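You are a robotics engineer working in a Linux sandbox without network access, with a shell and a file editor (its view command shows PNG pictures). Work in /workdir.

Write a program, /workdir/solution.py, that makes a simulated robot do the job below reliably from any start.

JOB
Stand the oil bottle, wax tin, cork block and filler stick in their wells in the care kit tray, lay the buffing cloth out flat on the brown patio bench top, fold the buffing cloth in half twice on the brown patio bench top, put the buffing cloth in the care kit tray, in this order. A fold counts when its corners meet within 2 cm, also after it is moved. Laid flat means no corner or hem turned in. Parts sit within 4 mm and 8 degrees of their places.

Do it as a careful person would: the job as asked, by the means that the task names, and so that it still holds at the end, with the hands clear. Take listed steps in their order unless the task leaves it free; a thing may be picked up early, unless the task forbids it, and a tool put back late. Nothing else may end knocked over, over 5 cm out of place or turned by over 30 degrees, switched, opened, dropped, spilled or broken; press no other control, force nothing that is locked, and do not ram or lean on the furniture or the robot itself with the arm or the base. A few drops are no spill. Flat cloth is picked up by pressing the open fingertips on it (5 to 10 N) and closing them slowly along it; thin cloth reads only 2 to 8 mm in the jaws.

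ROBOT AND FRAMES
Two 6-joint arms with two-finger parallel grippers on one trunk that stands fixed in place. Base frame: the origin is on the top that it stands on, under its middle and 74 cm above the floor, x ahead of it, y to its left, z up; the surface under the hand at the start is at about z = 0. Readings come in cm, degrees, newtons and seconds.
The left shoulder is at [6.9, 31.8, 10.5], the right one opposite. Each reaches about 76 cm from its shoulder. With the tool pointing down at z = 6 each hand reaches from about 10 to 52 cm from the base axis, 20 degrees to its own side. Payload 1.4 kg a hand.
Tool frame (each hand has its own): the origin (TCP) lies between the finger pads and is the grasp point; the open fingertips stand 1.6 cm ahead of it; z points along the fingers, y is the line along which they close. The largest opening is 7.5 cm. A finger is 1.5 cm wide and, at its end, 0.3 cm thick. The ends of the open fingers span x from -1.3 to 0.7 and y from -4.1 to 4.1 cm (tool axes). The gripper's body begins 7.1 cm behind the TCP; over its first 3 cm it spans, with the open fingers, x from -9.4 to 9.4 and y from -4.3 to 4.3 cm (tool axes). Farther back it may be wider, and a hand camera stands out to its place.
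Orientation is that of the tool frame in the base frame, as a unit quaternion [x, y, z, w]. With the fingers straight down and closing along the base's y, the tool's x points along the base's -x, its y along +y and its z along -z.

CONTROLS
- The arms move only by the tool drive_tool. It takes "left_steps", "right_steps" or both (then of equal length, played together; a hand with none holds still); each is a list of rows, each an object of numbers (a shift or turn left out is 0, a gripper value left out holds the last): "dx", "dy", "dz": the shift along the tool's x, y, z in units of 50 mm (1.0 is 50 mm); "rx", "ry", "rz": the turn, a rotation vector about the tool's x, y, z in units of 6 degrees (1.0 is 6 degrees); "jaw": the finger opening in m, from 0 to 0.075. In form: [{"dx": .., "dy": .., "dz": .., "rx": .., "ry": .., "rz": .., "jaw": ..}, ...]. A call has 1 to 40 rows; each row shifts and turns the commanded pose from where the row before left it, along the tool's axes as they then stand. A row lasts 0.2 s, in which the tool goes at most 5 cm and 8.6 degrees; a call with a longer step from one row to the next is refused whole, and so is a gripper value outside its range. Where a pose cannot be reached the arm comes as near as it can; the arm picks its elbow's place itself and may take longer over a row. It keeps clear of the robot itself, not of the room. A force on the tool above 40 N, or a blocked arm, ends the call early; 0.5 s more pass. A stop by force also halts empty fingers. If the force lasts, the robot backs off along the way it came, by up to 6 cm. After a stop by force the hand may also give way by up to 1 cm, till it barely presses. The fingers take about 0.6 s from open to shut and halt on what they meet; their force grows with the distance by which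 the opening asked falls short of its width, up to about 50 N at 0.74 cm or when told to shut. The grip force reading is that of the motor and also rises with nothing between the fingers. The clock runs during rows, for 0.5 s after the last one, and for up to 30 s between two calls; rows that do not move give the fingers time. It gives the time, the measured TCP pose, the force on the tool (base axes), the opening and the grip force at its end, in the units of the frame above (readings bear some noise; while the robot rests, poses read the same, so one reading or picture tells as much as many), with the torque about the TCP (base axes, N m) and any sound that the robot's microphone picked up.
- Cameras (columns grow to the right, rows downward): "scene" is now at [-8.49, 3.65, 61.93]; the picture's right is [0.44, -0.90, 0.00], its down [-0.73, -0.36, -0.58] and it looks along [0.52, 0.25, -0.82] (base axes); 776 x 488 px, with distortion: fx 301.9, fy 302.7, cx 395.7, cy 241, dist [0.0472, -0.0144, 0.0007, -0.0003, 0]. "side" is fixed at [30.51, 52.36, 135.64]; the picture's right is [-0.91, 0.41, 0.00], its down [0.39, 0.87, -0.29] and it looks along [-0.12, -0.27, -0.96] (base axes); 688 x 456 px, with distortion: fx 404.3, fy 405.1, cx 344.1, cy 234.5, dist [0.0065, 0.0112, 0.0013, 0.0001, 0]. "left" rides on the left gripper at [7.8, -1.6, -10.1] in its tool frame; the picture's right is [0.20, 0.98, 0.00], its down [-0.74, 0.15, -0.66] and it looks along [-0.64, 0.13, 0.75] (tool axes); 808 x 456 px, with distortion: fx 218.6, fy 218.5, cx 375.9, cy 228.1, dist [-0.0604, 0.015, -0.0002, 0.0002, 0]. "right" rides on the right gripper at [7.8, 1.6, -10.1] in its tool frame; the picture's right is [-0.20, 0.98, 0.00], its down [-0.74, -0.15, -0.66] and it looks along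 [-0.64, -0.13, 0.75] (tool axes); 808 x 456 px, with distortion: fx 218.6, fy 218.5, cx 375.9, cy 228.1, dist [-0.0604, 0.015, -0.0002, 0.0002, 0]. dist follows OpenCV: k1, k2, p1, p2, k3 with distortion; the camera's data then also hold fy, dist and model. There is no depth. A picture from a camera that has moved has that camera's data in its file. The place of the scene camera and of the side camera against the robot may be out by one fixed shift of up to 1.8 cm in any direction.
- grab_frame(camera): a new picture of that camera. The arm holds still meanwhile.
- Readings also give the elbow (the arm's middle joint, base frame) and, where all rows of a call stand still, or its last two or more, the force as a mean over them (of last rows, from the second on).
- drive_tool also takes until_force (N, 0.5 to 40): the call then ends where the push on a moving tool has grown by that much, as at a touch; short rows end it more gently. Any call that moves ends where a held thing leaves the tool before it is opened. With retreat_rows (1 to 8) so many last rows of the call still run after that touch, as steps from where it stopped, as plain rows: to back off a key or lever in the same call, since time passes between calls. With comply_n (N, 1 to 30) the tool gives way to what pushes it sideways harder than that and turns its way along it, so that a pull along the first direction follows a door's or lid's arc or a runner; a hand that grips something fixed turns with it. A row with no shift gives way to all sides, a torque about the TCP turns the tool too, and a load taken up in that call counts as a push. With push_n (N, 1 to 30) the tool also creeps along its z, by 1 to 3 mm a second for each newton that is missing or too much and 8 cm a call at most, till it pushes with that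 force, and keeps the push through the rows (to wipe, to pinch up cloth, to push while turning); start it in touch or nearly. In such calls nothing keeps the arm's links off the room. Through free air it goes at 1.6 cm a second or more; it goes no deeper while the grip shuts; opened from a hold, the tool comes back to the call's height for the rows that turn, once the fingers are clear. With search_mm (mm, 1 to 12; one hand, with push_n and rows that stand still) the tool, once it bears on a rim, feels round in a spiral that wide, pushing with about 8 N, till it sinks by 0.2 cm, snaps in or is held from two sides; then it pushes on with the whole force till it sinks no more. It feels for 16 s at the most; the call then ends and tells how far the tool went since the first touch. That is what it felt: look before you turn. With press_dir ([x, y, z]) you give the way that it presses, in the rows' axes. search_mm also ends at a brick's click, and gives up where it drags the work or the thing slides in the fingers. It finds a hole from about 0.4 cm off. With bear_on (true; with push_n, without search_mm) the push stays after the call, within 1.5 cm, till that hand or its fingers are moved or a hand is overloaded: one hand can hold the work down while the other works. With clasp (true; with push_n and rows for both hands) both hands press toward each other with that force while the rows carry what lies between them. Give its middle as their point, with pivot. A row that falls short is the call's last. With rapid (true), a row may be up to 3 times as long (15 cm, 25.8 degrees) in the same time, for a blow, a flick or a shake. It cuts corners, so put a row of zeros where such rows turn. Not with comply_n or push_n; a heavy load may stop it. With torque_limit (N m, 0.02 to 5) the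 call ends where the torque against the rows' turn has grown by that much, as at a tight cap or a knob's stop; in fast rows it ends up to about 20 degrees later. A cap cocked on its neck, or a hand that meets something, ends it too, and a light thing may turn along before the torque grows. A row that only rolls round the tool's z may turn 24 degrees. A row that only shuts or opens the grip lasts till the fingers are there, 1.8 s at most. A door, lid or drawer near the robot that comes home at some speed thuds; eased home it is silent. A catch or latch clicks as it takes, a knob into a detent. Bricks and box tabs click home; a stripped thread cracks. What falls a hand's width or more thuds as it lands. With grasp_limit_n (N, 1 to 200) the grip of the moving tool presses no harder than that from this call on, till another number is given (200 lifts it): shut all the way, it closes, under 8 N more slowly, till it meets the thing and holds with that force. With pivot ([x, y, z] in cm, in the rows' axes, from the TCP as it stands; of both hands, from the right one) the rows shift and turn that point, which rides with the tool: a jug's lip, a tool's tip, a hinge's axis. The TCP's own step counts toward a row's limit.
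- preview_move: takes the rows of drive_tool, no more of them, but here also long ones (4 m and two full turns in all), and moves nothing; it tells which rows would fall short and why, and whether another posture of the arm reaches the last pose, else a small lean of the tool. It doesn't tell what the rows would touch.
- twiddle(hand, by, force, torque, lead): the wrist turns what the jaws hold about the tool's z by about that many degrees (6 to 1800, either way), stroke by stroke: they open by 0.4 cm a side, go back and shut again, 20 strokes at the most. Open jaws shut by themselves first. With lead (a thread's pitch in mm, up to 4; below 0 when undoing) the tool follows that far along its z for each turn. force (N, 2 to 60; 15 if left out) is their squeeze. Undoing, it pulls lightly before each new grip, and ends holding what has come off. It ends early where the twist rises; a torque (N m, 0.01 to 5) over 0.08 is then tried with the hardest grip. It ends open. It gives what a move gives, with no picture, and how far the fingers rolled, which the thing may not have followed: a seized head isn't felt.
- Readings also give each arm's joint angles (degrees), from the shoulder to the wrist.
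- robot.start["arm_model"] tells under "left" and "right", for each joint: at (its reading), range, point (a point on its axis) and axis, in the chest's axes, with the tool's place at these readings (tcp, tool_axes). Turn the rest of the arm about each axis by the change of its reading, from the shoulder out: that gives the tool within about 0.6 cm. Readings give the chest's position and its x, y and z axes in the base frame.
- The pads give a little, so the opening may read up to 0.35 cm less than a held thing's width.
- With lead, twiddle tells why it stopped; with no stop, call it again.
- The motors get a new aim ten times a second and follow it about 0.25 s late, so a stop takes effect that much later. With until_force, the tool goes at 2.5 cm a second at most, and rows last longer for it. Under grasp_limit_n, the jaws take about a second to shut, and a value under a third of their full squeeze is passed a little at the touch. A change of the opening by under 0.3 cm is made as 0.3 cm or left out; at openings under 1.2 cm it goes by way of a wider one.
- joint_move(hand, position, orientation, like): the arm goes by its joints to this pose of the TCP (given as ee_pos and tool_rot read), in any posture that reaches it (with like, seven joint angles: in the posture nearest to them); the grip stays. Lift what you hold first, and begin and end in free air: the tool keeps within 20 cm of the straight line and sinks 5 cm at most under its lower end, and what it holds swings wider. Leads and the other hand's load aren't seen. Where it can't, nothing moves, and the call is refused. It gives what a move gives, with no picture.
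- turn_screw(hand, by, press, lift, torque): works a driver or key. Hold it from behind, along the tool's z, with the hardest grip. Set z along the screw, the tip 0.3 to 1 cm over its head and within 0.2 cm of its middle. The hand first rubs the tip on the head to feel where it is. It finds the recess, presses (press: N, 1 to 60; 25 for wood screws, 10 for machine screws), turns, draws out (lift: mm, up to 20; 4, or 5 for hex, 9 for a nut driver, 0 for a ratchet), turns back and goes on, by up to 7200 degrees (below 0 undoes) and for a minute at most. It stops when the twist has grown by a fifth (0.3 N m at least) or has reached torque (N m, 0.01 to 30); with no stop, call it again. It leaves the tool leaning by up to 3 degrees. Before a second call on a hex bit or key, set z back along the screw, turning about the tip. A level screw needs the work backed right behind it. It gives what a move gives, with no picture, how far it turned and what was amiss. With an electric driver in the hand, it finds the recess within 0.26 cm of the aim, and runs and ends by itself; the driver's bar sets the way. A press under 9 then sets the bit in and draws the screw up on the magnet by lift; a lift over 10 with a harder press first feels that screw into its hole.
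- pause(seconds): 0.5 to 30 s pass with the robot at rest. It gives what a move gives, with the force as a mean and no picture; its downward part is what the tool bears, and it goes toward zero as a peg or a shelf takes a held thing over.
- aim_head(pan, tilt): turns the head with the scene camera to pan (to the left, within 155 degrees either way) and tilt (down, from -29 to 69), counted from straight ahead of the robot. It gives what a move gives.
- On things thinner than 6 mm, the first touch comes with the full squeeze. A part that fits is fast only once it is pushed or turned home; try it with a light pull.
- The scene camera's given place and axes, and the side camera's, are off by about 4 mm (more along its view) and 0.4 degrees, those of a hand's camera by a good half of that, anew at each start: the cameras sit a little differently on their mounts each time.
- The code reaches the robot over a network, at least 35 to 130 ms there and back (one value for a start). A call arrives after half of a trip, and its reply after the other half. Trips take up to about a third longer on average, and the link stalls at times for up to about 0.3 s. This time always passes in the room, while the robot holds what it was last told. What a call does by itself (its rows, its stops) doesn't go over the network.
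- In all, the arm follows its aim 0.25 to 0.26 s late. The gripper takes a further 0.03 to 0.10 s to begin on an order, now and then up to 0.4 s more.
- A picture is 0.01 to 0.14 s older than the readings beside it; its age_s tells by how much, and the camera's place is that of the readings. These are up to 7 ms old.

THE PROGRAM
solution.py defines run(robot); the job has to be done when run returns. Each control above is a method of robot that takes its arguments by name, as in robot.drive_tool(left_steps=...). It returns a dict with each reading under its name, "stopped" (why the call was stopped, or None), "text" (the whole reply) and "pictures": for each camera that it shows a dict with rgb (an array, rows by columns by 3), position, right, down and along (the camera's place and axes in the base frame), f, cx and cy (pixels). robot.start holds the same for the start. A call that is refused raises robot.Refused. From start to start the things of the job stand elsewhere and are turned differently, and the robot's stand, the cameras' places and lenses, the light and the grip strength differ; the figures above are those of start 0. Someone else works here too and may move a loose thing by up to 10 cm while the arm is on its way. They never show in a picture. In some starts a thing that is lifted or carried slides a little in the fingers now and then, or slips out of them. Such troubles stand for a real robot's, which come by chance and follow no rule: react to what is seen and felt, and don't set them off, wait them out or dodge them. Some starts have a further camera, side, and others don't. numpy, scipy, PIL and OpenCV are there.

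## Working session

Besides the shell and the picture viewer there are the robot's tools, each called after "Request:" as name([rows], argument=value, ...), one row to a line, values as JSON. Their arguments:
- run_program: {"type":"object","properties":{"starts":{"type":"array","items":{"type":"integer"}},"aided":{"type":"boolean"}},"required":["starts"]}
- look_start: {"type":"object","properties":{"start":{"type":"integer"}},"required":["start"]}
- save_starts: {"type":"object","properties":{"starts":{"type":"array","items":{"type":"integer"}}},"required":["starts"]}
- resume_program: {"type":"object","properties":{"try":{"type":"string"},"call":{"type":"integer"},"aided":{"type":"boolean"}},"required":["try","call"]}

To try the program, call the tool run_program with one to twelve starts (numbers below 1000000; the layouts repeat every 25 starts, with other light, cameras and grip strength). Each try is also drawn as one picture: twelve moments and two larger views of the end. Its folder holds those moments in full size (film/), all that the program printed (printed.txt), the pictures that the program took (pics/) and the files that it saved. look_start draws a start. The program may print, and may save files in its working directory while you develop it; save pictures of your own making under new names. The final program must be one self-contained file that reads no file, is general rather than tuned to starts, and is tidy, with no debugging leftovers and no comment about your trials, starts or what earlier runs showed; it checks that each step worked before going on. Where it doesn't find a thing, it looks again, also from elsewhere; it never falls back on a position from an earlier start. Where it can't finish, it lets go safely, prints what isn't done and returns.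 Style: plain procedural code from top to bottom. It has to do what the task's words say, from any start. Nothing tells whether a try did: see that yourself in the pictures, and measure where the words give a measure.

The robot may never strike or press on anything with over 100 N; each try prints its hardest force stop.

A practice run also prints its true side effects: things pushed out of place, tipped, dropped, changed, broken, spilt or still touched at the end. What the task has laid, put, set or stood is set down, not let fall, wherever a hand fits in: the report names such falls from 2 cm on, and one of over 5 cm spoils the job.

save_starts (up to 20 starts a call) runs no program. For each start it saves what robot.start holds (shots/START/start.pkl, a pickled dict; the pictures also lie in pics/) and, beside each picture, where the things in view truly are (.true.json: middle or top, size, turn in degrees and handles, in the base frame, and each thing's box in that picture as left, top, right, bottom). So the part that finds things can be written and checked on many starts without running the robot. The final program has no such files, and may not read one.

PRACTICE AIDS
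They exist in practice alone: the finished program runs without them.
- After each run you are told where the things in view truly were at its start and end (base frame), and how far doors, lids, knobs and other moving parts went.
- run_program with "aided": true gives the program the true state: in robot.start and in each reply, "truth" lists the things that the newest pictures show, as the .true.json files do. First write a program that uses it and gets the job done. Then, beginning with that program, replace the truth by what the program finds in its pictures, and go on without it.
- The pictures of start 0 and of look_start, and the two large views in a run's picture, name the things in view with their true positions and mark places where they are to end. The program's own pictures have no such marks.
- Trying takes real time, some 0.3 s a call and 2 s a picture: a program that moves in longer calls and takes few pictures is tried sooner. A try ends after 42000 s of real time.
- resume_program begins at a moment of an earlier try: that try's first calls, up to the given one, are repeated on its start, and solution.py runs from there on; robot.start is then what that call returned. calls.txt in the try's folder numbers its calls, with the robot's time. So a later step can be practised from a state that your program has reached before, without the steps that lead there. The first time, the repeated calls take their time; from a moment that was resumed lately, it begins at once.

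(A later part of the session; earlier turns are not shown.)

```bash
cd /workdir/dev/src && cat 70_cloth.py 74_flatten.py
```

```text
# --------------------------------------------------------------------------- seeing the cloth


def yellowness(view):
    """Near 1 on the cloth, near 0 on wood and on white."""
    r, g, b = cv2.split(smooth(view, 0.7))
    return np.clip((g - b - 0.39 * (r - b)) / (g + b + 12) / 0.16, 0, 1) * (r > 0.9 * g)


def cloth_hue(view):
    """Like yellowness, but for close views, in which the cloth turns pale where it is seen at a slant."""
    r, g, b = cv2.split(smooth(view, 0.7))
    hue, sure = (g - b) / (np.abs(r - b) + 6), yellowness(view) > 0.9
    return np.clip(1 + (hue - (np.median(hue[sure]) if sure.any() else 0.7)) / 0.24, 0, 1) * (g - b > 0.14 * (g + b))


def cloth_shape(job, view, z=0.2, cell=0.2):
    """The largest yellow patch, the tin aside, mapped on the level z, or None. Its outline runs anticlockwise."""
    tin = PARTS[1]
    hide_part(view, tin, seat_pose(job, tin))
    ground = grid_points((-25, 75), (-75, 100), cell, z)
    yellow = sample(yellowness(view) * ~view.hidden, project(view, ground))
    on_pale_wood = inside(TRAY_HALF, (2, 0), place_points(invert(job.tray), ground), np.array([-3, -1.5]))
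    mask = cv2.morphologyEx((yellow > np.where(on_pale_wood, 0.75, 0.5)).astype(np.uint8), cv2.MORPH_OPEN, np.ones((3, 3)))
    _, patches = cv2.connectedComponents(cv2.morphologyEx(mask, cv2.MORPH_CLOSE, np.ones((5, 5))))
    areas = np.bincount(patches.ravel(), ((yellow > 0.85) * (patches > 0)).ravel()) * cell ** 2
    if areas.max() < 30:
        return None
    contour = cv2.findContours((patches == areas.argmax()).astype(np.uint8), cv2.RETR_EXTERNAL, cv2.CHAIN_APPROX_NONE)[0][0]
    mask = cv2.drawContours(np.zeros_like(mask), [contour], 0, 1, -1)
    points = ground[mask > 0][:, :2]
    return SimpleNamespace(outline=ground[contour[:, 0, 1], contour[:, 0, 0], :2], points=points, middle=points.mean(0),
                           cover=len(points) * (cell / CLOTH_SIDE) ** 2, cell=cell, origin=ground[0, 0, :2], level=z,
                           depth=cv2.distanceTransform(mask, cv2.DIST_L2, 5) * cell)


def depth_in(shape, points):
    """How far points lie inside the shape's outline."""
    return sample(shape.depth, ((points - shape.origin) / shape.cell)[..., ::-1])


def see_cloth(job):
    """Get the arms out of the way and look for the cloth: on the bench first, then to the sides."""
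    park(job)
    shape = cloth_shape(job, look_towards(job, (36, -18)))
    if shape and shape.middle[1] < 25:
        return shape
    travel(job, {"left": rest_pose(job, "left", 0)})
    for place in ((10, 60), (30, 40), (30, -45)):
        shape = cloth_shape(job, look_towards(job, place))
        if shape:
            return shape
    raise Trouble("the cloth isn't in sight")


def bench_edge(job):
    """The x at which the reddish bench top ends ahead of the robot."""
    park(job)
    view, ground = look_towards(job, (36, -18)), grid_points((45, 75), (-36, -6), 0.25)
    r, g, _ = cv2.split(smooth(view, 1.0))
    redness = np.median(sample(np.log((r + 3) / (g + 3)), project(view, ground)), axis=1)
    return ground[4 + np.argmax(redness[:-8] - redness[8:]), 0, 0]


def hem_pixels(view, yellow, points, normals, reach):
    """Which of these points of an outline have the cloth's edge within reach along their normals, and the edge's pixels."""
    pixels = project(view, points[:, None] + np.linspace(-reach, reach, 41)[:, None] * normals[:, None])
    inside = sample(yellow, pixels) > 0.5
    found = visible(view, pixels).all(1) & inside[:, :2].all(1) & ~inside[:, -2:].any(1)
    return found, project(view, points + ((inside.mean(1) - 0.5) * 2 * reach)[:, None] * normals)[found]


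def aim_by_cloth(job, hand, shape):
    """Correct where the fingertips are reckoned to be, by the cloth's outline in the hand's picture."""
    job.errors[hand][6:9] -= job.aim[hand]
    job.aim[hand] = np.zeros(3)
    view, tip = look(job, hand), tip_of(tool(job, hand))
    reckoned, yellow, change = view.pose, cloth_hue(view), np.zeros(6)
    along = np.roll(shape.outline, -4, 0) - np.roll(shape.outline, 4, 0)
    normals = np.c_[along[:, 1], -along[:, 0], np.zeros(len(along))] / (np.linalg.norm(along, axis=1)[:, None] + 1e-9)
    points = np.c_[shape.outline, np.full(len(along), shape.level)]
    near = np.flatnonzero(np.linalg.norm(points - tip, axis=1) < 27)[::4]
    for reach in (4.0, 2.4, 1.4, 1.0):
        found, pixels = hem_pixels(view, yellow, points[near], normals[near], reach)
        if found.sum() < 8:
            return
        seen, facing = points[near[found]], normals[near[found]]

        def misfit(change):
            view.pose = nudge(reckoned, change)
            off = ((on_plane(view, pixels, shape.level) - seen) * facing).sum(1)
            return np.r_[off / (0.15 + np.linalg.norm(seen - tip, axis=1) / 70), change / (0.6, 0.6, 0.5, 0.3, 0.3, 0.5)]

        change = least_squares(misfit, change, loss="soft_l1", max_nfev=15).x
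        view.pose = nudge(reckoned, change)
    job.aim[hand] = at_height(compose(view.pose, compose(invert(reckoned), (tip, np.eye(3))))[0] - tip, 0)
    job.errors[hand][6:9] += job.aim[hand]
    job.trace("aim", hand, job.aim[hand], change[2:], found.sum(), round(np.median(np.abs(misfit(change))), 1))


def find_corner(job, hand, guess, outward):
    """Where a hand's camera sees a corner of the cloth whose two edges face these ways."""
    view, corner = look(job, hand), at_height(guess, 0.3)
    yellow = cloth_hue(view)
    for reach, (facing, sideways) in itertools.product((4.2, 1.2), (outward, outward[::-1])):
        points = corner - np.linspace(1, 6, 13)[:, None] * sideways
        found, pixels = hem_pixels(view, yellow, points, np.tile(facing, (len(points), 1)), reach)
        job.trace("    edge", found.sum(), end="")
        if found.sum() > 2:
            corner = corner + facing * np.median((on_plane(view, pixels, 0.3) - corner) @ facing)
    job.trace("  corner", hand, ((corner - guess) @ np.transpose(outward)).round(2))
    return at_height(corner, 0)


def cloth_reach(job, hand, line):
    """How far the cloth reaches to the left and to the right of a line through the fingertips, by the hand's camera."""
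    view, frame = look(job, hand), (at_height(tip_of(tool(job, hand)), 0.2), rot_z(line))
    band, yellow = grid_points((0, 4), (8, 23), 0.1) * (1 if hand == "left" else -1, 1, 1), cloth_hue(view)
    inside = [sample(yellow, project(view, place_points(frame, band * (1, side, 1)))) > 0.5 for side in (1, -1)]
    return [8 + 0.1 * np.median(np.cumprod(rows | np.roll(rows, -6, 1) & (np.arange(rows.shape[1]) < 140), 1).sum(1)) for rows in inside]


def sharp_corners(outline, most=125):
    """Indices of the points where an outline turns a corner of at most so many degrees."""
    ahead, behind = np.roll(outline, -18, 0) - outline, np.roll(outline, 18, 0) - outline
    angles = np.degrees(np.arctan2(ahead[:, 0] * behind[:, 1] - ahead[:, 1] * behind[:, 0], (ahead * behind).sum(1))) % 360
    angles += np.arange(len(angles)) * 1e-6
    least = np.min([np.roll(angles, shift) for shift in range(-15, 16)], axis=0)
    return np.flatnonzero((angles == least) & (angles < most))


def stretches(outline, corners, first, way):
    """Stretches of an outline from one of its corners, one way round: where each ends, how far it bows, and if at a corner."""
    order = (first + way * np.arange(len(outline) // 2)) % len(outline)
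    points = outline[order] - outline[first]
    lengths = np.linalg.norm(points, axis=1) + 1e-9
    inward = way * np.tril(points[:, None, 0] * points[:, 1] - points[:, None, 1] * points[:, 0]) / lengths[:, None]
    bows = np.maximum(-inward, inward / 2).max(1)
    ends = {*np.flatnonzero(np.isin(order, corners)), *(np.argmax(lengths > length) for length in (21, 24.5, 28, 31.5))}
    return [(outline[order[end]], bows[end], order[end] in corners) for end in ends if 19 < lengths[end] < CLOTH_SIDE + 3]


def four_sides(shape):
    """The quadrilateral that fits a shape: its corners, anticlockwise from the far left, the sides that follow them,
    how much cloth is missing at each corner, and how far the far side is shifted to the left against the near one."""
    centre, size, angle = cv2.minAreaRect(shape.outline.astype(np.float32))
    corners = cv2.boxPoints((centre, size, angle)).astype(float)
    turn = wrap(angle, 90)
    corners = corners[np.argsort([(heading(corner - centre) - turn) % 360 for corner in corners])]
    for band in (4.0, 2.0, 1.2):
        lines = []
        for a, b in zip(corners, np.roll(corners, -1, 0)):
            along, out = (shape.outline - a) @ unit(b - a) / norm(b - a), (shape.outline - a) @ direction(heading(b - a) - 90)
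            points = shape.outline[(np.abs(along - 0.5) < 0.42) & (np.abs(out) < band)]
            dx, dy, x, y = cv2.fitLine(np.r_[points, [a, b]].astype(np.float32), cv2.DIST_L1, 0, 0.01, 0.01).ravel()
            lines.append((-dy, dx, dy * x - dx * y))
        crossings = np.cross(np.roll(lines, 1, 0), lines)
        corners = crossings[:, :2] / crossings[:, 2:]
    tips = np.array([shape.outline[np.argsort(shape.outline @ unit(shape.middle - corner))[:3]].mean(0) for corner in corners])
    return SimpleNamespace(corners=corners, sides=np.linalg.norm(np.roll(corners, -1, 0) - corners, axis=1),
                           gaps=np.linalg.norm(shape.points - corners[:, None], axis=-1).min(1),
                           shear=(norm(tips[0] - tips[2]) - norm(tips[1] - tips[3])) / math.sqrt(2))
# --------------------------------------------------------------------------- laying the cloth out


def left_lane(job):
    """The y along which the left hand works beside the tray."""
    return min(place_points(job.tray, box_corners((-16.5, 16.5), (-12.8, 12.8), (0,)))[:, 1].min() - 6, -3.0)


def hem_place(job, hand, outward, apart):
    """Where a hand ends up that lays the cloth inward, or outward as far as the left arm reaches."""
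    lane = left_lane(job)
    far = ARM_BASE["left"][0] + math.sqrt(56.5 ** 2 - min(45.0, ARM_BASE["left"][1] - lane) ** 2)
    return np.array((far if outward else 21.5, lane - apart * (hand == "right")))


def draw_out(job, shape):
    """Lift the cloth by an outlying tip and draw it out along the bench; gives the way that its tail points."""
    options = []
    for tip, hand in itertools.product(shape.outline[sharp_corners(shape.outline, 150)], HANDS):
        yaw = bearing(hand, tip) + wrap(heading(tip - shape.middle) - bearing(hand, tip), 180)
        cost, pose = pinch_near(job, hand, shape, tip, yaw, 1.6, {skew: abs(skew) / 30 for skew in range(-75, 76, 25)})
        options.append((cost - norm(tip - shape.middle) + 4 * (hand == "left"), hand, pose))
    _, hand, pose = min(options, key=lambda option: option[0], default=(0, None, None))
    if not pose:
        raise Trouble("the cloth is out of reach")
    take(job, shape, {hand: pose}, aim=False)
    head = np.array((20, -22) if hand == "left" else (24, -36))
    way, landing = head - (53, left_lane(job) - 1), landing_pose(job, hand, head, bearing(hand, head))
    start, finish = bearing(hand, pose[0]), lay_start(landing, way, 47)
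    carry(job, {hand: [at_height(tip_of(pose), 20), round_base(hand, 29, start, 55)]}, {hand: attitude(start, 20)}, 3.5)
    arc = [easy_pose(job, hand, round_base(hand, 28, angle, 56), pitch=60) for angle in np.linspace(start, bearing(hand, finish), 4)[1:]]
    follow(job, joint_paths(job, {hand: arc}))
    carry(job, {hand: [finish]}, {hand: landing[1]})
    note(job, job.robot.pause(seconds=2))
    draw_down(job, {hand: landing}, way, 47)
    let_go(job, [hand])
    return -unit(way)


def skew_costs(job):
    """For each hand and way of laying, the drawback of each turn of the jaws against the hem: askew they hold badly,
    and one that the arm can't keep till the end twists the corner."""
    costs = {}
    for hand, outward in itertools.product(HANDS, (True, False)):
        skews = np.arange(-105 if hand == "left" else -45, 106, 15)
        kept = np.array([skew for skew in skews if pinch_pose(job, hand, hem_place(job, hand, outward, 31), skew)] + [360])
        costs[hand, outward] = {skew: 1.2 * abs(math.sin(math.radians(2 * skew))) + abs(skew) / 150 + np.abs(kept - skew).min() / 14
                                for skew in skews}
    return costs


def landing_poses(job, plan, apart):
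    return {hand: landing_pose(job, hand, hem_place(job, hand, plan.outward, apart), yaw_of(plan.spots[hand]) - plan.yaw) for hand in HANDS}


def plan_lay(job, shape, ends, skews):
    """How the left and the right hand take the cloth at two points of its outline and which way they lay it, or None."""
    yaw = wrap(heading(ends[0] - ends[1]) - 90)
    outward = (shape.middle - ends[0]) @ direction(yaw) < 0
    if abs(yaw) > 120:
        return None
    costs, poses = zip(*(pinch_near(job, hand, shape, end, yaw, 1.2, skews[hand, outward]) for hand, end in zip(HANDS, ends)))
    if not all(poses):
        return None
    plan = SimpleNamespace(cost=sum(costs) + (not outward), spots=dict(zip(HANDS, poses)), yaw=yaw, outward=outward, ends=ends)
    landings = landing_poses(job, plan, max(norm(tip_of(poses[0]) - tip_of(poses[1])), 17))
    gaps = [arm_gap(job, {hand: must_reach(job, hand, raised(job, hand, pose, height)) for hand, pose in spots.items()})
            for spots, height in ((plan.spots, 0), (plan.spots, 13), (landings, 0))]
    return plan if min(gaps) > 3 else None


def choose_hold(job, shape, trail):
    """The plan to lift the cloth by a corner that has trailed, and as much of a hem beside it as lies open; or None."""
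    edge, holds, best = shape.outline, [], (-math.inf, None)
    corners, skews = sharp_corners(edge, 135), skew_costs(job)
    for first, way in itertools.product(corners, (1, -1)):
        lag = (edge[corners] @ trail).max() - edge[first] @ trail
        for end, bow, at_corner in stretches(edge, corners, first, way):
            length = norm(end - edge[first])
            merit = min(length, CLOTH_SIDE) - 1.2 * max(0, lag - 2) - 2.5 * max(0, bow - 0.9 - 0.04 * length) + 5 * (at_corner and length > 31)
            holds += [(merit + 4 * (length < 31), (edge[first], end)), (merit, (end, edge[first]))]
    for merit, ends in sorted(holds, key=lambda hold: -hold[0]):
        plan = plan_lay(job, shape, ends, skews) if merit - 6 > max(best[0], -5) else None
        if plan and merit - plan.cost > best[0]:
            best = merit - plan.cost, plan
    job.trace("hold", round(best[0], 1))
    return best[1]


def hands_apart(job):
    return norm(tip_of(tool(job, "left")) - tip_of(tool(job, "right")))


def stretch(job):
    """Draw the right hand away till the taut cloth holds it back; gives the distance between the hands."""
    tip, apart = tip_of(tool(job, "right")), hands_apart(job)
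    for extra in np.arange(1.5, 1.25 * CLOTH_SIDE - apart, 1.5):
        carry(job, {"right": [tip - (0, extra, 0)]})
        if apart + extra - hands_apart(job) > 1.3:
            break
    return hands_apart(job)


def lay_out(job, shape, plan):
    """Lift the cloth with both hands, stretch it and draw it down on the bench; gives the way that its tail points."""
    take(job, shape, plan.spots)
    start, height, swing, profile = (24, 33, 11, SWOOP) if plan.outward else (job.edge + 1.5, 36.5, 0, DRAG)
    way = np.array([hem_place(job, "left", plan.outward, 0)[0] - start, 0])
    spots, routes = landing_poses(job, plan, max(hands_apart(job) - 1, 17)), {}
    carry(job, {hand: [at_height(tip_of(tool(job, hand)), 13)] for hand in HANDS})
    for hand in HANDS:
        first, last = tip_of(tool(job, hand)), lay_start(spots[hand], way, height, swing)
        routes[hand] = [at_height((first + last) / 2, 27), last]
    carry(job, routes, {hand: spots[hand][1] for hand in HANDS})
    spots = landing_poses(job, plan, stretch(job) - 0.3)
    job.trace("apart", round(hands_apart(job), 1), [(round(wrap(yaw_of(plan.spots[h]) - plan.yaw)), round(yaw_of(spots[h]))) for h in HANDS])
    draw_down(job, spots, way, height, swing, profile)
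    bear_down(job, spots, dict.fromkeys(HANDS, 3.0), (0.8, 0.3), (0.2, 0.5, 0.8, 1))
    # The inner fingers stay put while the outer ones spread the corners.
    spread = {hand: spots[hand][1][:2, 1] * np.clip(spots[hand][1][:2, 1] @ (2 * np.sign(way[0]), side), -2.4, 2.4)
              for hand, side in zip(HANDS, (1.2, -2.4))}
    stroke(job, spots, spread, dict.fromkeys(HANDS, np.linspace(1.3, PINCH_OPENING + 0.5, 5)))
    return -unit(way)


def smooth_corner(job, shape, quad, k):
    """Stroke a corner of the spread cloth outward, press it down and draw it to where it belongs."""
    def poses(corner, yaw):
        return [nearest_pose(job, "right", corner - back * out + z * UP, attitude(yaw))
                for back, z in ((3.8 + 1.8 * slack, 0.9), (1.5 + 1.3 * slack, 0.65), (0.5 + 1.3 * slack, 0), (0.5, 0))]

    corners, slack = np.c_[quad.corners, np.zeros(4)], quad.gaps[k] * (quad.gaps[k] > CORNER_GAP)
    sides = [unit(corners[k] - corners[k - step]) for step in (1, 3)]
    out = unit(sum(sides))
    yaw = max(range(-60, 61, 15), key=lambda yaw: min(2, clearance(job, "right", poses(corners[k], yaw), 0).min()) - abs(direction(yaw) @ out[:2]))
    hover(job, shape, {"right": above(poses(corners[k], yaw)[0], -1)}, 0)
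    start, halfway, landing, end = poses(find_corner(job, "right", corners[k], sides) if not slack else corners[k], yaw)
    if clearance(job, "right", [start, halfway, end], 0).min() > 1:
        come_to(job, {"right": start})
        glide(job, {"right": [halfway, above(landing, 0.3)]}, 0.5)
        bear_down(job, {"right": landing}, {"right": 2.5}, shares=(0.3, 0.7, 1))
        follow(job, {"right": [must_reach(job, "right", blend(landing, end, share)) for share in eased(6)]}, forces={"right": [2.5] * 9})
        job.hook("ear")
        ease_off(job, {"right": end}, 2.5)


def draw_square(job, shape, quad):
    """Press on the flat cloth near both ends of its shorter diagonal, and draw these apart."""
    first = int(quad.shear > 0)
    ends = dict(zip(HANDS, quad.corners[first::2]))
    ways = {hand: unit(end - shape.middle) for hand, end in ends.items()}
    spots = {hand: landing_pose(job, hand, end - 7 * ways[hand], bearing(hand, end)) for hand, end in ends.items()}
    hover(job, None, spots, 1.3)
    wanted = hands_apart(job) + 0.7 * abs(quad.shear) + 0.5
    press(job, spots, dict.fromkeys(HANDS, 2.5))
    for extra in np.arange(0.5, 4.2, 0.3):
        job.trace("  pull", round(extra, 1), round(hands_apart(job) - wanted, 2))
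        if hands_apart(job) > wanted:
            break
        follow(job, {hand: [must_reach(job, hand, nearest_pose(job, hand, tip_of(pose) + at_height(extra * ways[hand], 0.1), pose[1], job.q[hand]))]
                     for hand, pose in spots.items()}, forces=dict.fromkeys(HANDS, [2.5]))
    carry(job, {hand: [tip_of(tool(job, hand)) + 5 * UP] for hand in HANDS}, step=2)


def turn_round(job, shape, turn, radius):
    """Turn the cloth where it lies, by two fingertips so far from its middle."""
    touch = radius * direction(90 - turn / 2)
    slide(job, shape.middle, np.array([job.edge - 26, left_lane(job) - 19]), turn, {"left": touch, "right": -touch}, 0, 5.0)


def hold_other_hem(job, shape):
    """Turn the spread cloth till a side hem faces the robot; gives its shape then, and the plan to lay it by that hem or None.

    It is turned the same way as before, so that each hem has its turn at the far side, unless one near corner is plainly the worse.
    """
    quad = four_sides(shape)
    worse = quad.gaps[2] - quad.gaps[1] + (quad.sides[0] - quad.sides[2]) / 2
    if abs(worse) > 0.8 and quad.sides[1::2].min() > 33.3:
        job.next_hem = 90 * np.sign(worse)
    angle = facing_side(shape, job.next_hem)[2]
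    for _ in range(4):
        turn = np.clip(1.15 * wrap(180 - angle), -65, 65)
        turn_round(job, shape, turn, 12)
        shape = see_cloth(job)
        job.hook("turned", shape)
        angle = facing_side(shape, angle + 0.75 * turn)[2]
        ends = [shape.outline[np.argmax(shape.outline @ direction(angle + side))] for side in (-45, 45)]
        plan = plan_lay(job, shape, ends, skew_costs(job)) if abs(wrap(180 - angle)) < 38 else None
        if plan:
            return shape, plan
    return shape, choose_hold(job, shape, direction(angle))


def neaten(job, shape):
    """Smooth the corners of a cloth that is all but flat, and draw it square. Gives its shape, and whether it lies flat then."""
    # From the robot's side it doesn't show whether the far corners stand up.
    unseen, strokes, pulls = {0, 3}, np.zeros(4), 0
    while shape.cover > 0.96:
        quad = four_sides(shape)
        short = set(np.flatnonzero(quad.gaps > CORNER_GAP))
        if quad.sides.min() < 33.4 or quad.sides.max() > 38 or quad.gaps.max() > 4.5 or any(strokes[k] > 1 for k in short):
            break
        if short or unseen:
            for k in short or set(unseen):
                job.trace("smooth", k, round(quad.gaps[k], 1))
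                smooth_corner(job, shape, quad, k)
                strokes[k] += 1
                unseen.discard(k)
        elif shape.cover > 0.99 and quad.sides.min() > 34.2 and abs(quad.shear) < 0.5 + 0.15 * pulls:
            return shape, True
        elif pulls < 3:
            draw_square(job, shape, quad)
            pulls += 1
        else:
            break
        shape = see_cloth(job)
        job.hook("flat", shape)
    return shape, False


def lay_flat(job):
    """Lift and lay the cloth, each time by corners that trailed the time before, till it is seen to lie flat and square.

    A corner or hem that is tucked under is made to trail over the bench's edge, which hooks it out.
    """
    trail, best, stalls = np.zeros(2), 0.0, 0
    for _ in range(60):
        try:
            shape = see_cloth(job)
            job.hook("flat", shape)
            shape, flat = neaten(job, shape)
            if flat:
                return shape
            best, stalls = (shape.cover, 0) if shape.cover > best + 0.03 else (best, stalls + 1)
            if trail[0] > 0.95 and shape.cover > 0.86:
                trail = -trail
                shape, plan = hold_other_hem(job, shape)
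            elif stalls >= 3 and 0.42 < shape.cover < 0.86:
                trail, best = np.zeros(2), 0.0
                job.trace("turn round")
                turn_round(job, shape, -80, 9)
                continue
            else:
                plan = choose_hold(job, shape, trail) if shape.middle[1] < left_lane(job) + 6 else None
            if plan:
                job.trace("lay", np.array(plan.ends).round().tolist(), round(plan.yaw), plan.outward)
            trail = lay_out(job, shape, plan) if plan else draw_out(job, shape)
            job.failed_spots = []
        except Trouble as trouble:
            job.trace("TROUBLE", trouble)
            put_cloth_down(job)
    raise Trouble("the cloth doesn't come to lie flat")
```

```bash
cd /workdir/dev && cat dbg.py; grep -n "calib\|errors\|edge" ../runs/216_start203/log.txt | head -5; sed -n 1,25p ../runs/216_start203/log.txt | cut -c1-250
```

```text
"""dev helpers: truth, logging"""
import os,sys,pickle,time,core
from core import *
np.set_printoptions(precision=2,suppress=True,linewidth=200)
def start_no(): return int(os.getcwd().split('start')[-1])
LOGF=None
def log(*a,**k):
    global LOGF
    if LOGF is None: LOGF=open('log.txt','w')
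    print(*a,file=LOGF,flush=True,**k)
class Spy:
    """wraps robot: remembers truth, keeps pictures"""
    def __init__(s,robot): s.r=robot; s.start=robot.start; s.Refused=robot.Refused; s.truth={t['name']:t for t in robot.start.get('truth') or []}; s.n=0; s.pics=[]; s.calls=0; s.t0=time.time(); s.cmd={h:read_pose(robot.start,h) for h in HANDS}; s.moves=[]
    def __getattr__(s,name):
        f=getattr(s.r,name)
        def g(**kw):
            r=f(**kw); s.calls+=1
            if name=='drive_tool':
                for h in HANDS:
                    if h+'_steps' not in kw: continue
                    Q=[]
                    for w in kw[h+'_steps']:
                        s.cmd[h]=compose(s.cmd[h],(5*np.array([w.get(k,0) for k in('dx','dy','dz')]),rot(6*np.array([w.get(k,0) for k in('rx','ry','rz')])))); Q.append(inverse(h,s.cmd[h]))
                    if r['stopped']: s.cmd[h]=read_pose(r,h)
                    s.moves.append((h,Q,inverse(h,read_pose(r,h)),r['stopped'],s.calls))
            if name=='grab_frame':
                s.n+=1; s.truth.update({t['name']:t for t in r.get('truth') or []}); s.seen=[t['name'] for t in r.get('truth') or []]
            elif r.get('stopped'): log('STOPPED',name,r['stopped'][:170])
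            elif name=='drive_tool' and 'out of reach' in r['text']: log('SHORT',[l for l in r['text'].splitlines() if 'out of reach' in l],[np.round(r[h+'_ee_pos']).tolist() for h in HANDS],[np.round(r[h+'_joint angles']).tolist() for h in HANDS])
            return r
        return g
_look=core.look
def look(job,camera,tag=''):
    v=_look(job,camera); v.cam=camera; v.tag=tag; v.truth=dict(job.robot.truth); v.reading={k:x for k,x in job.reading.items() if k not in('pictures','text','truth','arm_model')}; v.arms={h:job.q[h].copy() for h in HANDS}
    w=SimpleNamespace(**vars(v)); os.makedirs('v',exist_ok=True); w.file=f'v/{len(job.robot.pics):03d}.png'; cv2.imwrite(w.file,v.rgb,[cv2.IMWRITE_PNG_COMPRESSION,1]); w.rgb=None; w.hidden=np.packbits(v.hidden); w.call=job.robot.calls
    job.robot.pics.append(w); return v
core.look=look
def dump(job):
    job.trace=job.hook=None
    pickle.dump((SimpleNamespace(**{k:v for k,v in vars(job).items() if k!='robot'}),job.robot.pics),open('views.pkl','wb'))
def load(run,keep=None):
    job,V=pickle.load(open(f'/workdir/runs/{run}/views.pkl','rb')); V=[v for v in V if not keep or keep(v)]; job.trace=print
    for v in V:
        v.rgb=cv2.imread(f'/workdir/runs/{run}/{v.file}') if hasattr(v,'file') else cv2.imdecode(v.png,1); v.hidden=np.unpackbits(v.hidden)[:v.rgb[:,:,0].size].reshape(v.rgb.shape[:2])>0
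    return job,V
def keep(job,name): pickle.dump(SimpleNamespace(**{k:v for k,v in vars(job).items() if k not in('robot','reading','trace','hook')}),open(f'job_{name}.pkl','wb')); log('KEEP',name,'calls',job.robot.calls,'t',job.reading['time'])
def restore(robot,run,name):
    job=pickle.load(open(f'/workdir/runs/{run}/job_{name}.pkl','rb')); job.robot=robot; job.trace=log; job.failed_spots=[]; job.hook=lambda name:cloth(job,'h '+name); note(job,robot.start); job.load=getattr(job,'load',dict.fromkeys(HANDS,np.zeros((0,3)))); return job
def miss(job,hand,pose):
    p,R=tool(job,hand); return p-pose[0],rotvec(R@pose[1].T)
def cloth(job,tag,cam='scene'):
    look(job,cam,tag); return truth_log(job,tag)
def truth_log(job,tag):
    t=job.robot.truth['buffing cloth']; C=np.array(t['own_corners'])
    log('CLOTH',tag,'' if 'buffing cloth' in job.robot.seen else 'STALE',C.tolist(),t['lies_open'],'t',job.reading['time'],'calls',job.robot.calls)
    return C
def tag(job,name): job.robot.pics[-1].tag=name
def spread(C): return round(max(norm(a[:2]-b[:2]) for a in C for b in C),1)
def wrap_fn(name,after=None,before=None):
    f=getattr(core,name)
    def g(*a,**k):
        if before: before(*a,**k)
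        r=f(*a,**k)
        if after: after(r,*a,**k)
        return r
    setattr(core,name,g); globals()[name]=g
def _take(job,shape,spots,**k):
    [v for v in job.robot.pics if v.cam=='scene'][-1].spots=spots
wrap_fn('take',before=_take)
def _pinched(r,job,spots,*a,**k):
    for h,p in spots.items(): log('  pinch',h,tip_of(p)[:2].round(1),'yaw',round(heading(p[1][:,1])-90),'tilt',round(math.degrees(math.acos(-p[1][2,2]))),'off',(tip_of(tool(job,h))-tip_of(p)).round(1),'w',width(job,h))
wrap_fn('pinch',_pinched)
def _pressed(r,job,spots,force,*a,**k):
    log('  press',force,*[((tip_of(tool(job,h))-tip_of(p)).round(1),job.reading[h+'_force']) for h,p in spots.items()])
wrap_fn('press',_pressed)
def true_parts(job,seated=True):
    for part in PARTS:
        job.places[part.name]=compose(job.tray,(at_height(part.seat,.6),np.eye(3)))

def parts_from_truth(job):
    for part in PARTS:
        for n,t in job.robot.truth.items():
            if n.endswith(part.name): job.places[part.name]=(at_height(t['centre'],t['foot_top_z'][0]),rot_z(t['yaw']+90))
def state(job,name):
    shape=see_cloth(job); t=job.robot.truth['buffing cloth']['lies_open']; tag(job,f'{name} {t} {shape.cover:.2f}'); C=truth_log(job,name)
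    if shape.cover>.7 or name[0]!='s':
        q=four_sides(shape); log('  quad',q.corners.round(1).tolist(),'sides',q.sides.round(1),'gaps',q.gaps.round(1)); shape.quad=q
    if name[0]!='s':
        D=np.linalg.norm(C[:,None]-C,axis=-1); log('  pairs',np.sort(D[np.triu_indices(4,1)]).round(1))
    return shape,t
def guarded(f):
    def run(robot):
        import traceback
        box=[]
        try: f(Spy(robot),box)
        except Exception as e: log('FAILED',traceback.format_exc()[-900:])
        finally:
            if box: dump(box[0])
    return run
def end_job(robot,run):
    job=pickle.load(open(f'/workdir/runs/{run}/views.pkl','rb'))[0]; job.robot=robot; job.trace=log; note(job,robot.start); return job
def corners(job): return np.array(job.robot.truth['buffing cloth']['own_corners'])
def closeup(job,hand,point,tag,yaw=None,z=7):
    yaw=bearing(hand,point) if yaw is None else yaw
    p=at_height(np.array(point[:2])-3*direction(yaw),z)
    travel(job,{hand:nearest_pose(job,hand,p,attitude(yaw,10),job.q[hand])},{hand:7.5}); note(job,job.robot.pause(seconds=.5)); look(job,hand,tag); return truth_log(job,tag)
def dist(job,tag,cam='scene'):
    C=cloth(job,tag,cam); log('  d01 d12 d23 d30 d02 d13',[float(round(norm(C[i]-C[j]),1)) for i,j in ((0,1),(1,2),(2,3),(3,0),(0,2),(1,3))]); return C
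def take_at(job,pts,yaws=None):
    spots={h:pinch_pose(job,h,np.array(p[:2]),(yaws or {}).get(h,0)) for h,p in pts.items()}
    travel(job,{h:above(p,4) for h,p in spots.items()},dict.fromkeys(spots,4)); pinch(job,spots); return spots
def rapid(job,hands,offsets):
    rows={}
    for h in hands:
        base=job.command[h]; poses=[base]+[(base[0]+np.array(o[:3],float),rot(np.array(o[3:6] if len(o)>3 else (0,0,0),float))@base[1]) for o in offsets]
        rows[h]=[row_between(a,b) for a,b in zip(poses,poses[1:])]; job.command[h]=poses[-1]
    drive(job,rows,rapid=True)
def jshake(job,hands,dqs):
    rows={}
    for h in hands:
        q=inverse(h,job.command[h]); poses=[job.command[h]]+[forward(h,q+np.array(d,float)) for d in dqs]
        rows[h]=[row_between(a,b) for a,b in zip(poses,poses[1:])]; job.command[h]=poses[-1]
    t=job.reading['time']; drive(job,rows,rapid=True); log('  shake took',round(job.reading['time']-t,1),len(dqs),[l for l in job.reading['text'].split('\n') if 'reach' in l or 'stop' in l])
def variant():
    import fcntl
    with open('/workdir/dev/queue.txt','r+') as f:
        fcntl.flock(f,fcntl.LOCK_EX); L=f.read().splitlines(); f.seek(0); f.truncate(); f.write('\n'.join(L[1:]))
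    log('VARIANT',L[0]); return SimpleNamespace(**eval('dict(%s)'%L[0]))
def flat108(robot,box):
    job=restore(robot,'042_start108','parts'); box.append(job)
    travel(job,{h:above(rest_pose(job,h),1) for h in HANDS})
    return job,state(job,'s5')[0]
def pairs(job,tag,cam='scene',P=((0,1),(3,2))):
    look(job,cam,tag); C=corners(job); log('PAIRS',tag,*[(C[j]-C[i]).round(1) for i,j in P],'z',C[:,2],'tips',*[tip_of(tool(job,h)).round(1) for h in HANDS],'w',[width(job,h) for h in HANDS],'' if 'buffing cloth' in job.robot.seen else 'STALE'); return C
def move_tips(job,routes,axes,step=2.5): carry(job,routes,axes,step)
def half108(robot,box,run='052_start108'):
    job=end_job(robot,run); box.append(job); job.hook=lambda n:None
    job.command={h:read_pose(robot.start,h) for h in HANDS}
    for k in range(2): travel(job,{h:above(rest_pose(job,h),1-k) for h in HANDS})
    return job,state(job,'f1')[0]
LIMIT=[1900]
def save(job): pickle.dump(SimpleNamespace(**{k:v for k,v in vars(job).items() if k not in('robot','reading','trace','hook')}),open(f'job_{job.robot.calls}.pkl','wb'))
def hooks(job):
    job.trace=log; count=itertools.count()
    def hook(name,shape=None):
        if name in('open','in','deep','shut','lshut','arc','swept','end'):
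            if name=='open': tag(job,name); C=corners(job); o=np.argsort(-C[:,0]); job.order=[*sorted(o[:2],key=lambda k:C[k,2]),*sorted(o[2:],key=lambda k:-C[k,2])]
            else:
                if name in('lshut','arc','swept'): look(job,'left',name)
                look(job,'right',name)
            C=corners(job)[job.order]; t=tip_of(tool(job,'right')); save(job); log('  call',job.robot.calls)
            return log('#',name.ljust(6),'B',C[0],'rel',*(C[1:]-C[0]).round(1),'MAX %.1f'%max(norm(a-b) for a in C for b in C),'| held-tip',*(C[2:]-t).round(1),'z %.1f'%t[2],'w',[width(job,h) for h in HANDS],'' if 'buffing cloth' in job.robot.seen else 'STALE')
        if name=='stag': tag(job,'stag'); C=corners(job); C=C[np.argsort(C[:,2])]; return log('  true',*(C[1:]-C[0]).round(1),'dy %.1f dx %.1f MAX %.1f'%(np.ptp(C[:,1]),np.ptp(C[:,0]),max(norm(a-b) for a in C for b in C)))
        if name in('sshut','sin','sunder'): look(job,'left',name)
        if shape is None: look(job,'scene')
        t=job.robot.truth['buffing cloth']; C=np.array(t['own_corners']); D=np.sort(np.linalg.norm(C[:,None]-C,axis=-1)[np.triu_indices(4,1)]).round(1); k=next(count)
        s=f"@{k} {name} call {job.robot.calls} t {job.reading['time']:.0f} open {t['lies_open']}"+('' if 'buffing cloth' in job.robot.seen else ' STALE')
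        if shape is not None:
            s+=f' cover {shape.cover:.2f}'
            if name!='flat' or shape.cover>.8: q=four_sides(shape); s+=f' sides {q.sides.round(1)} gaps {q.gaps.round(1)}'+(f' shear {q.shear:.1f}' if shape.cover>.8 else '')
            pickle.dump(SimpleNamespace(**{k:v for k,v in vars(job).items() if k not in('robot','reading','trace','hook')}),open(f'job_{job.robot.calls}.pkl','wb'))
        if name!='flat': s+=f' pairs {D} w {[width(job,h) for h in HANDS]}'
        if name=='flat' and job.reading['time']>LIMIT[0]: log(s); raise KeyError('time')
        log(s); log('   C',C.tolist()); [v for v in job.robot.pics if v.cam=='scene'][-1].tag=f"{name}{k} {t['lies_open']}"
    job.hook=hook
def resume(robot,box,run,call):
    job=pickle.load(open(f'/workdir/runs/{run}/job_{call}.pkl','rb')); job.robot=robot; job.aim=getattr(job,'aim',dict.fromkeys(HANDS,np.zeros(3))); job.on_cloth=True; job.berth=1.2; job.next_hem=getattr(job,'next_hem',-90); job.edge=getattr(job,'edge',job.tray[0][0]+29.5); note(job,robot.start); box.append(job); hooks(job); return job
240:    edge 6    edge 11    edge 6    edge 13  corner right [-0.26  0.07]
265:    edge 8    edge 13    edge 8    edge 13  corner left [2.8  1.01]
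272:    edge 0    edge 9    edge 13    edge 8  corner right [-0.44  1.3 ]
276:    edge 9    edge 3    edge 13    edge 4  corner right [-0.01  0.69]
280:    edge 13    edge 9    edge 13    edge 9  corner left [-0.86  0.75]
tray [0. 0. 0.]
known oil bottle 0 0.43 0.0
known oil bottle 1 0.38 -0.0
known oil bottle 1.5 0.46 -0.0
spot oil bottle False 1.37
known wax tin 0 0.41 0.21
known wax tin 1 0.52 0.25
known wax tin 1.5 0.47 0.23
spot wax tin False 1.4
known cork block 0 0.35 0.01
known cork block 1 0.55 0.01
known cork block 1.5 0.35 -0.0
spot cork block False 1.52
known filler stick 0 0.53 0.01
known filler stick 1 0.47 -0.11
known filler stick 1.5 0.49 -0.12
spot filler stick False 1.55
plan oil bottle [44.96 13.07  0.6 ] left 4.8 20 12 3.9 [55.71 34.7   0.  ] [-0. -0.  1.]
hover 0.7 [ 0.18  0.3  -0.39]
held [0.71 0.74 0.68 0.64 0.39] [-0.11 -0.06 -0.23] [-0.13  0.92  0.06]
held [0.87 0.78 0.75 0.66 0.39] [ 0.01 -0.   -0.  ] [-0.02  0.05  0.01]
off [-0.08  0.47  4.3 ] [  1.03   1.21 -48.02]
off [-0.03 -0.03  3.15] [ -0.12   0.59 -47.99]
off [ 0.03 -0.08  2.45] [ -0.12   0.29 -48.01]
down [ 0.1  -0.05  0.56]
```

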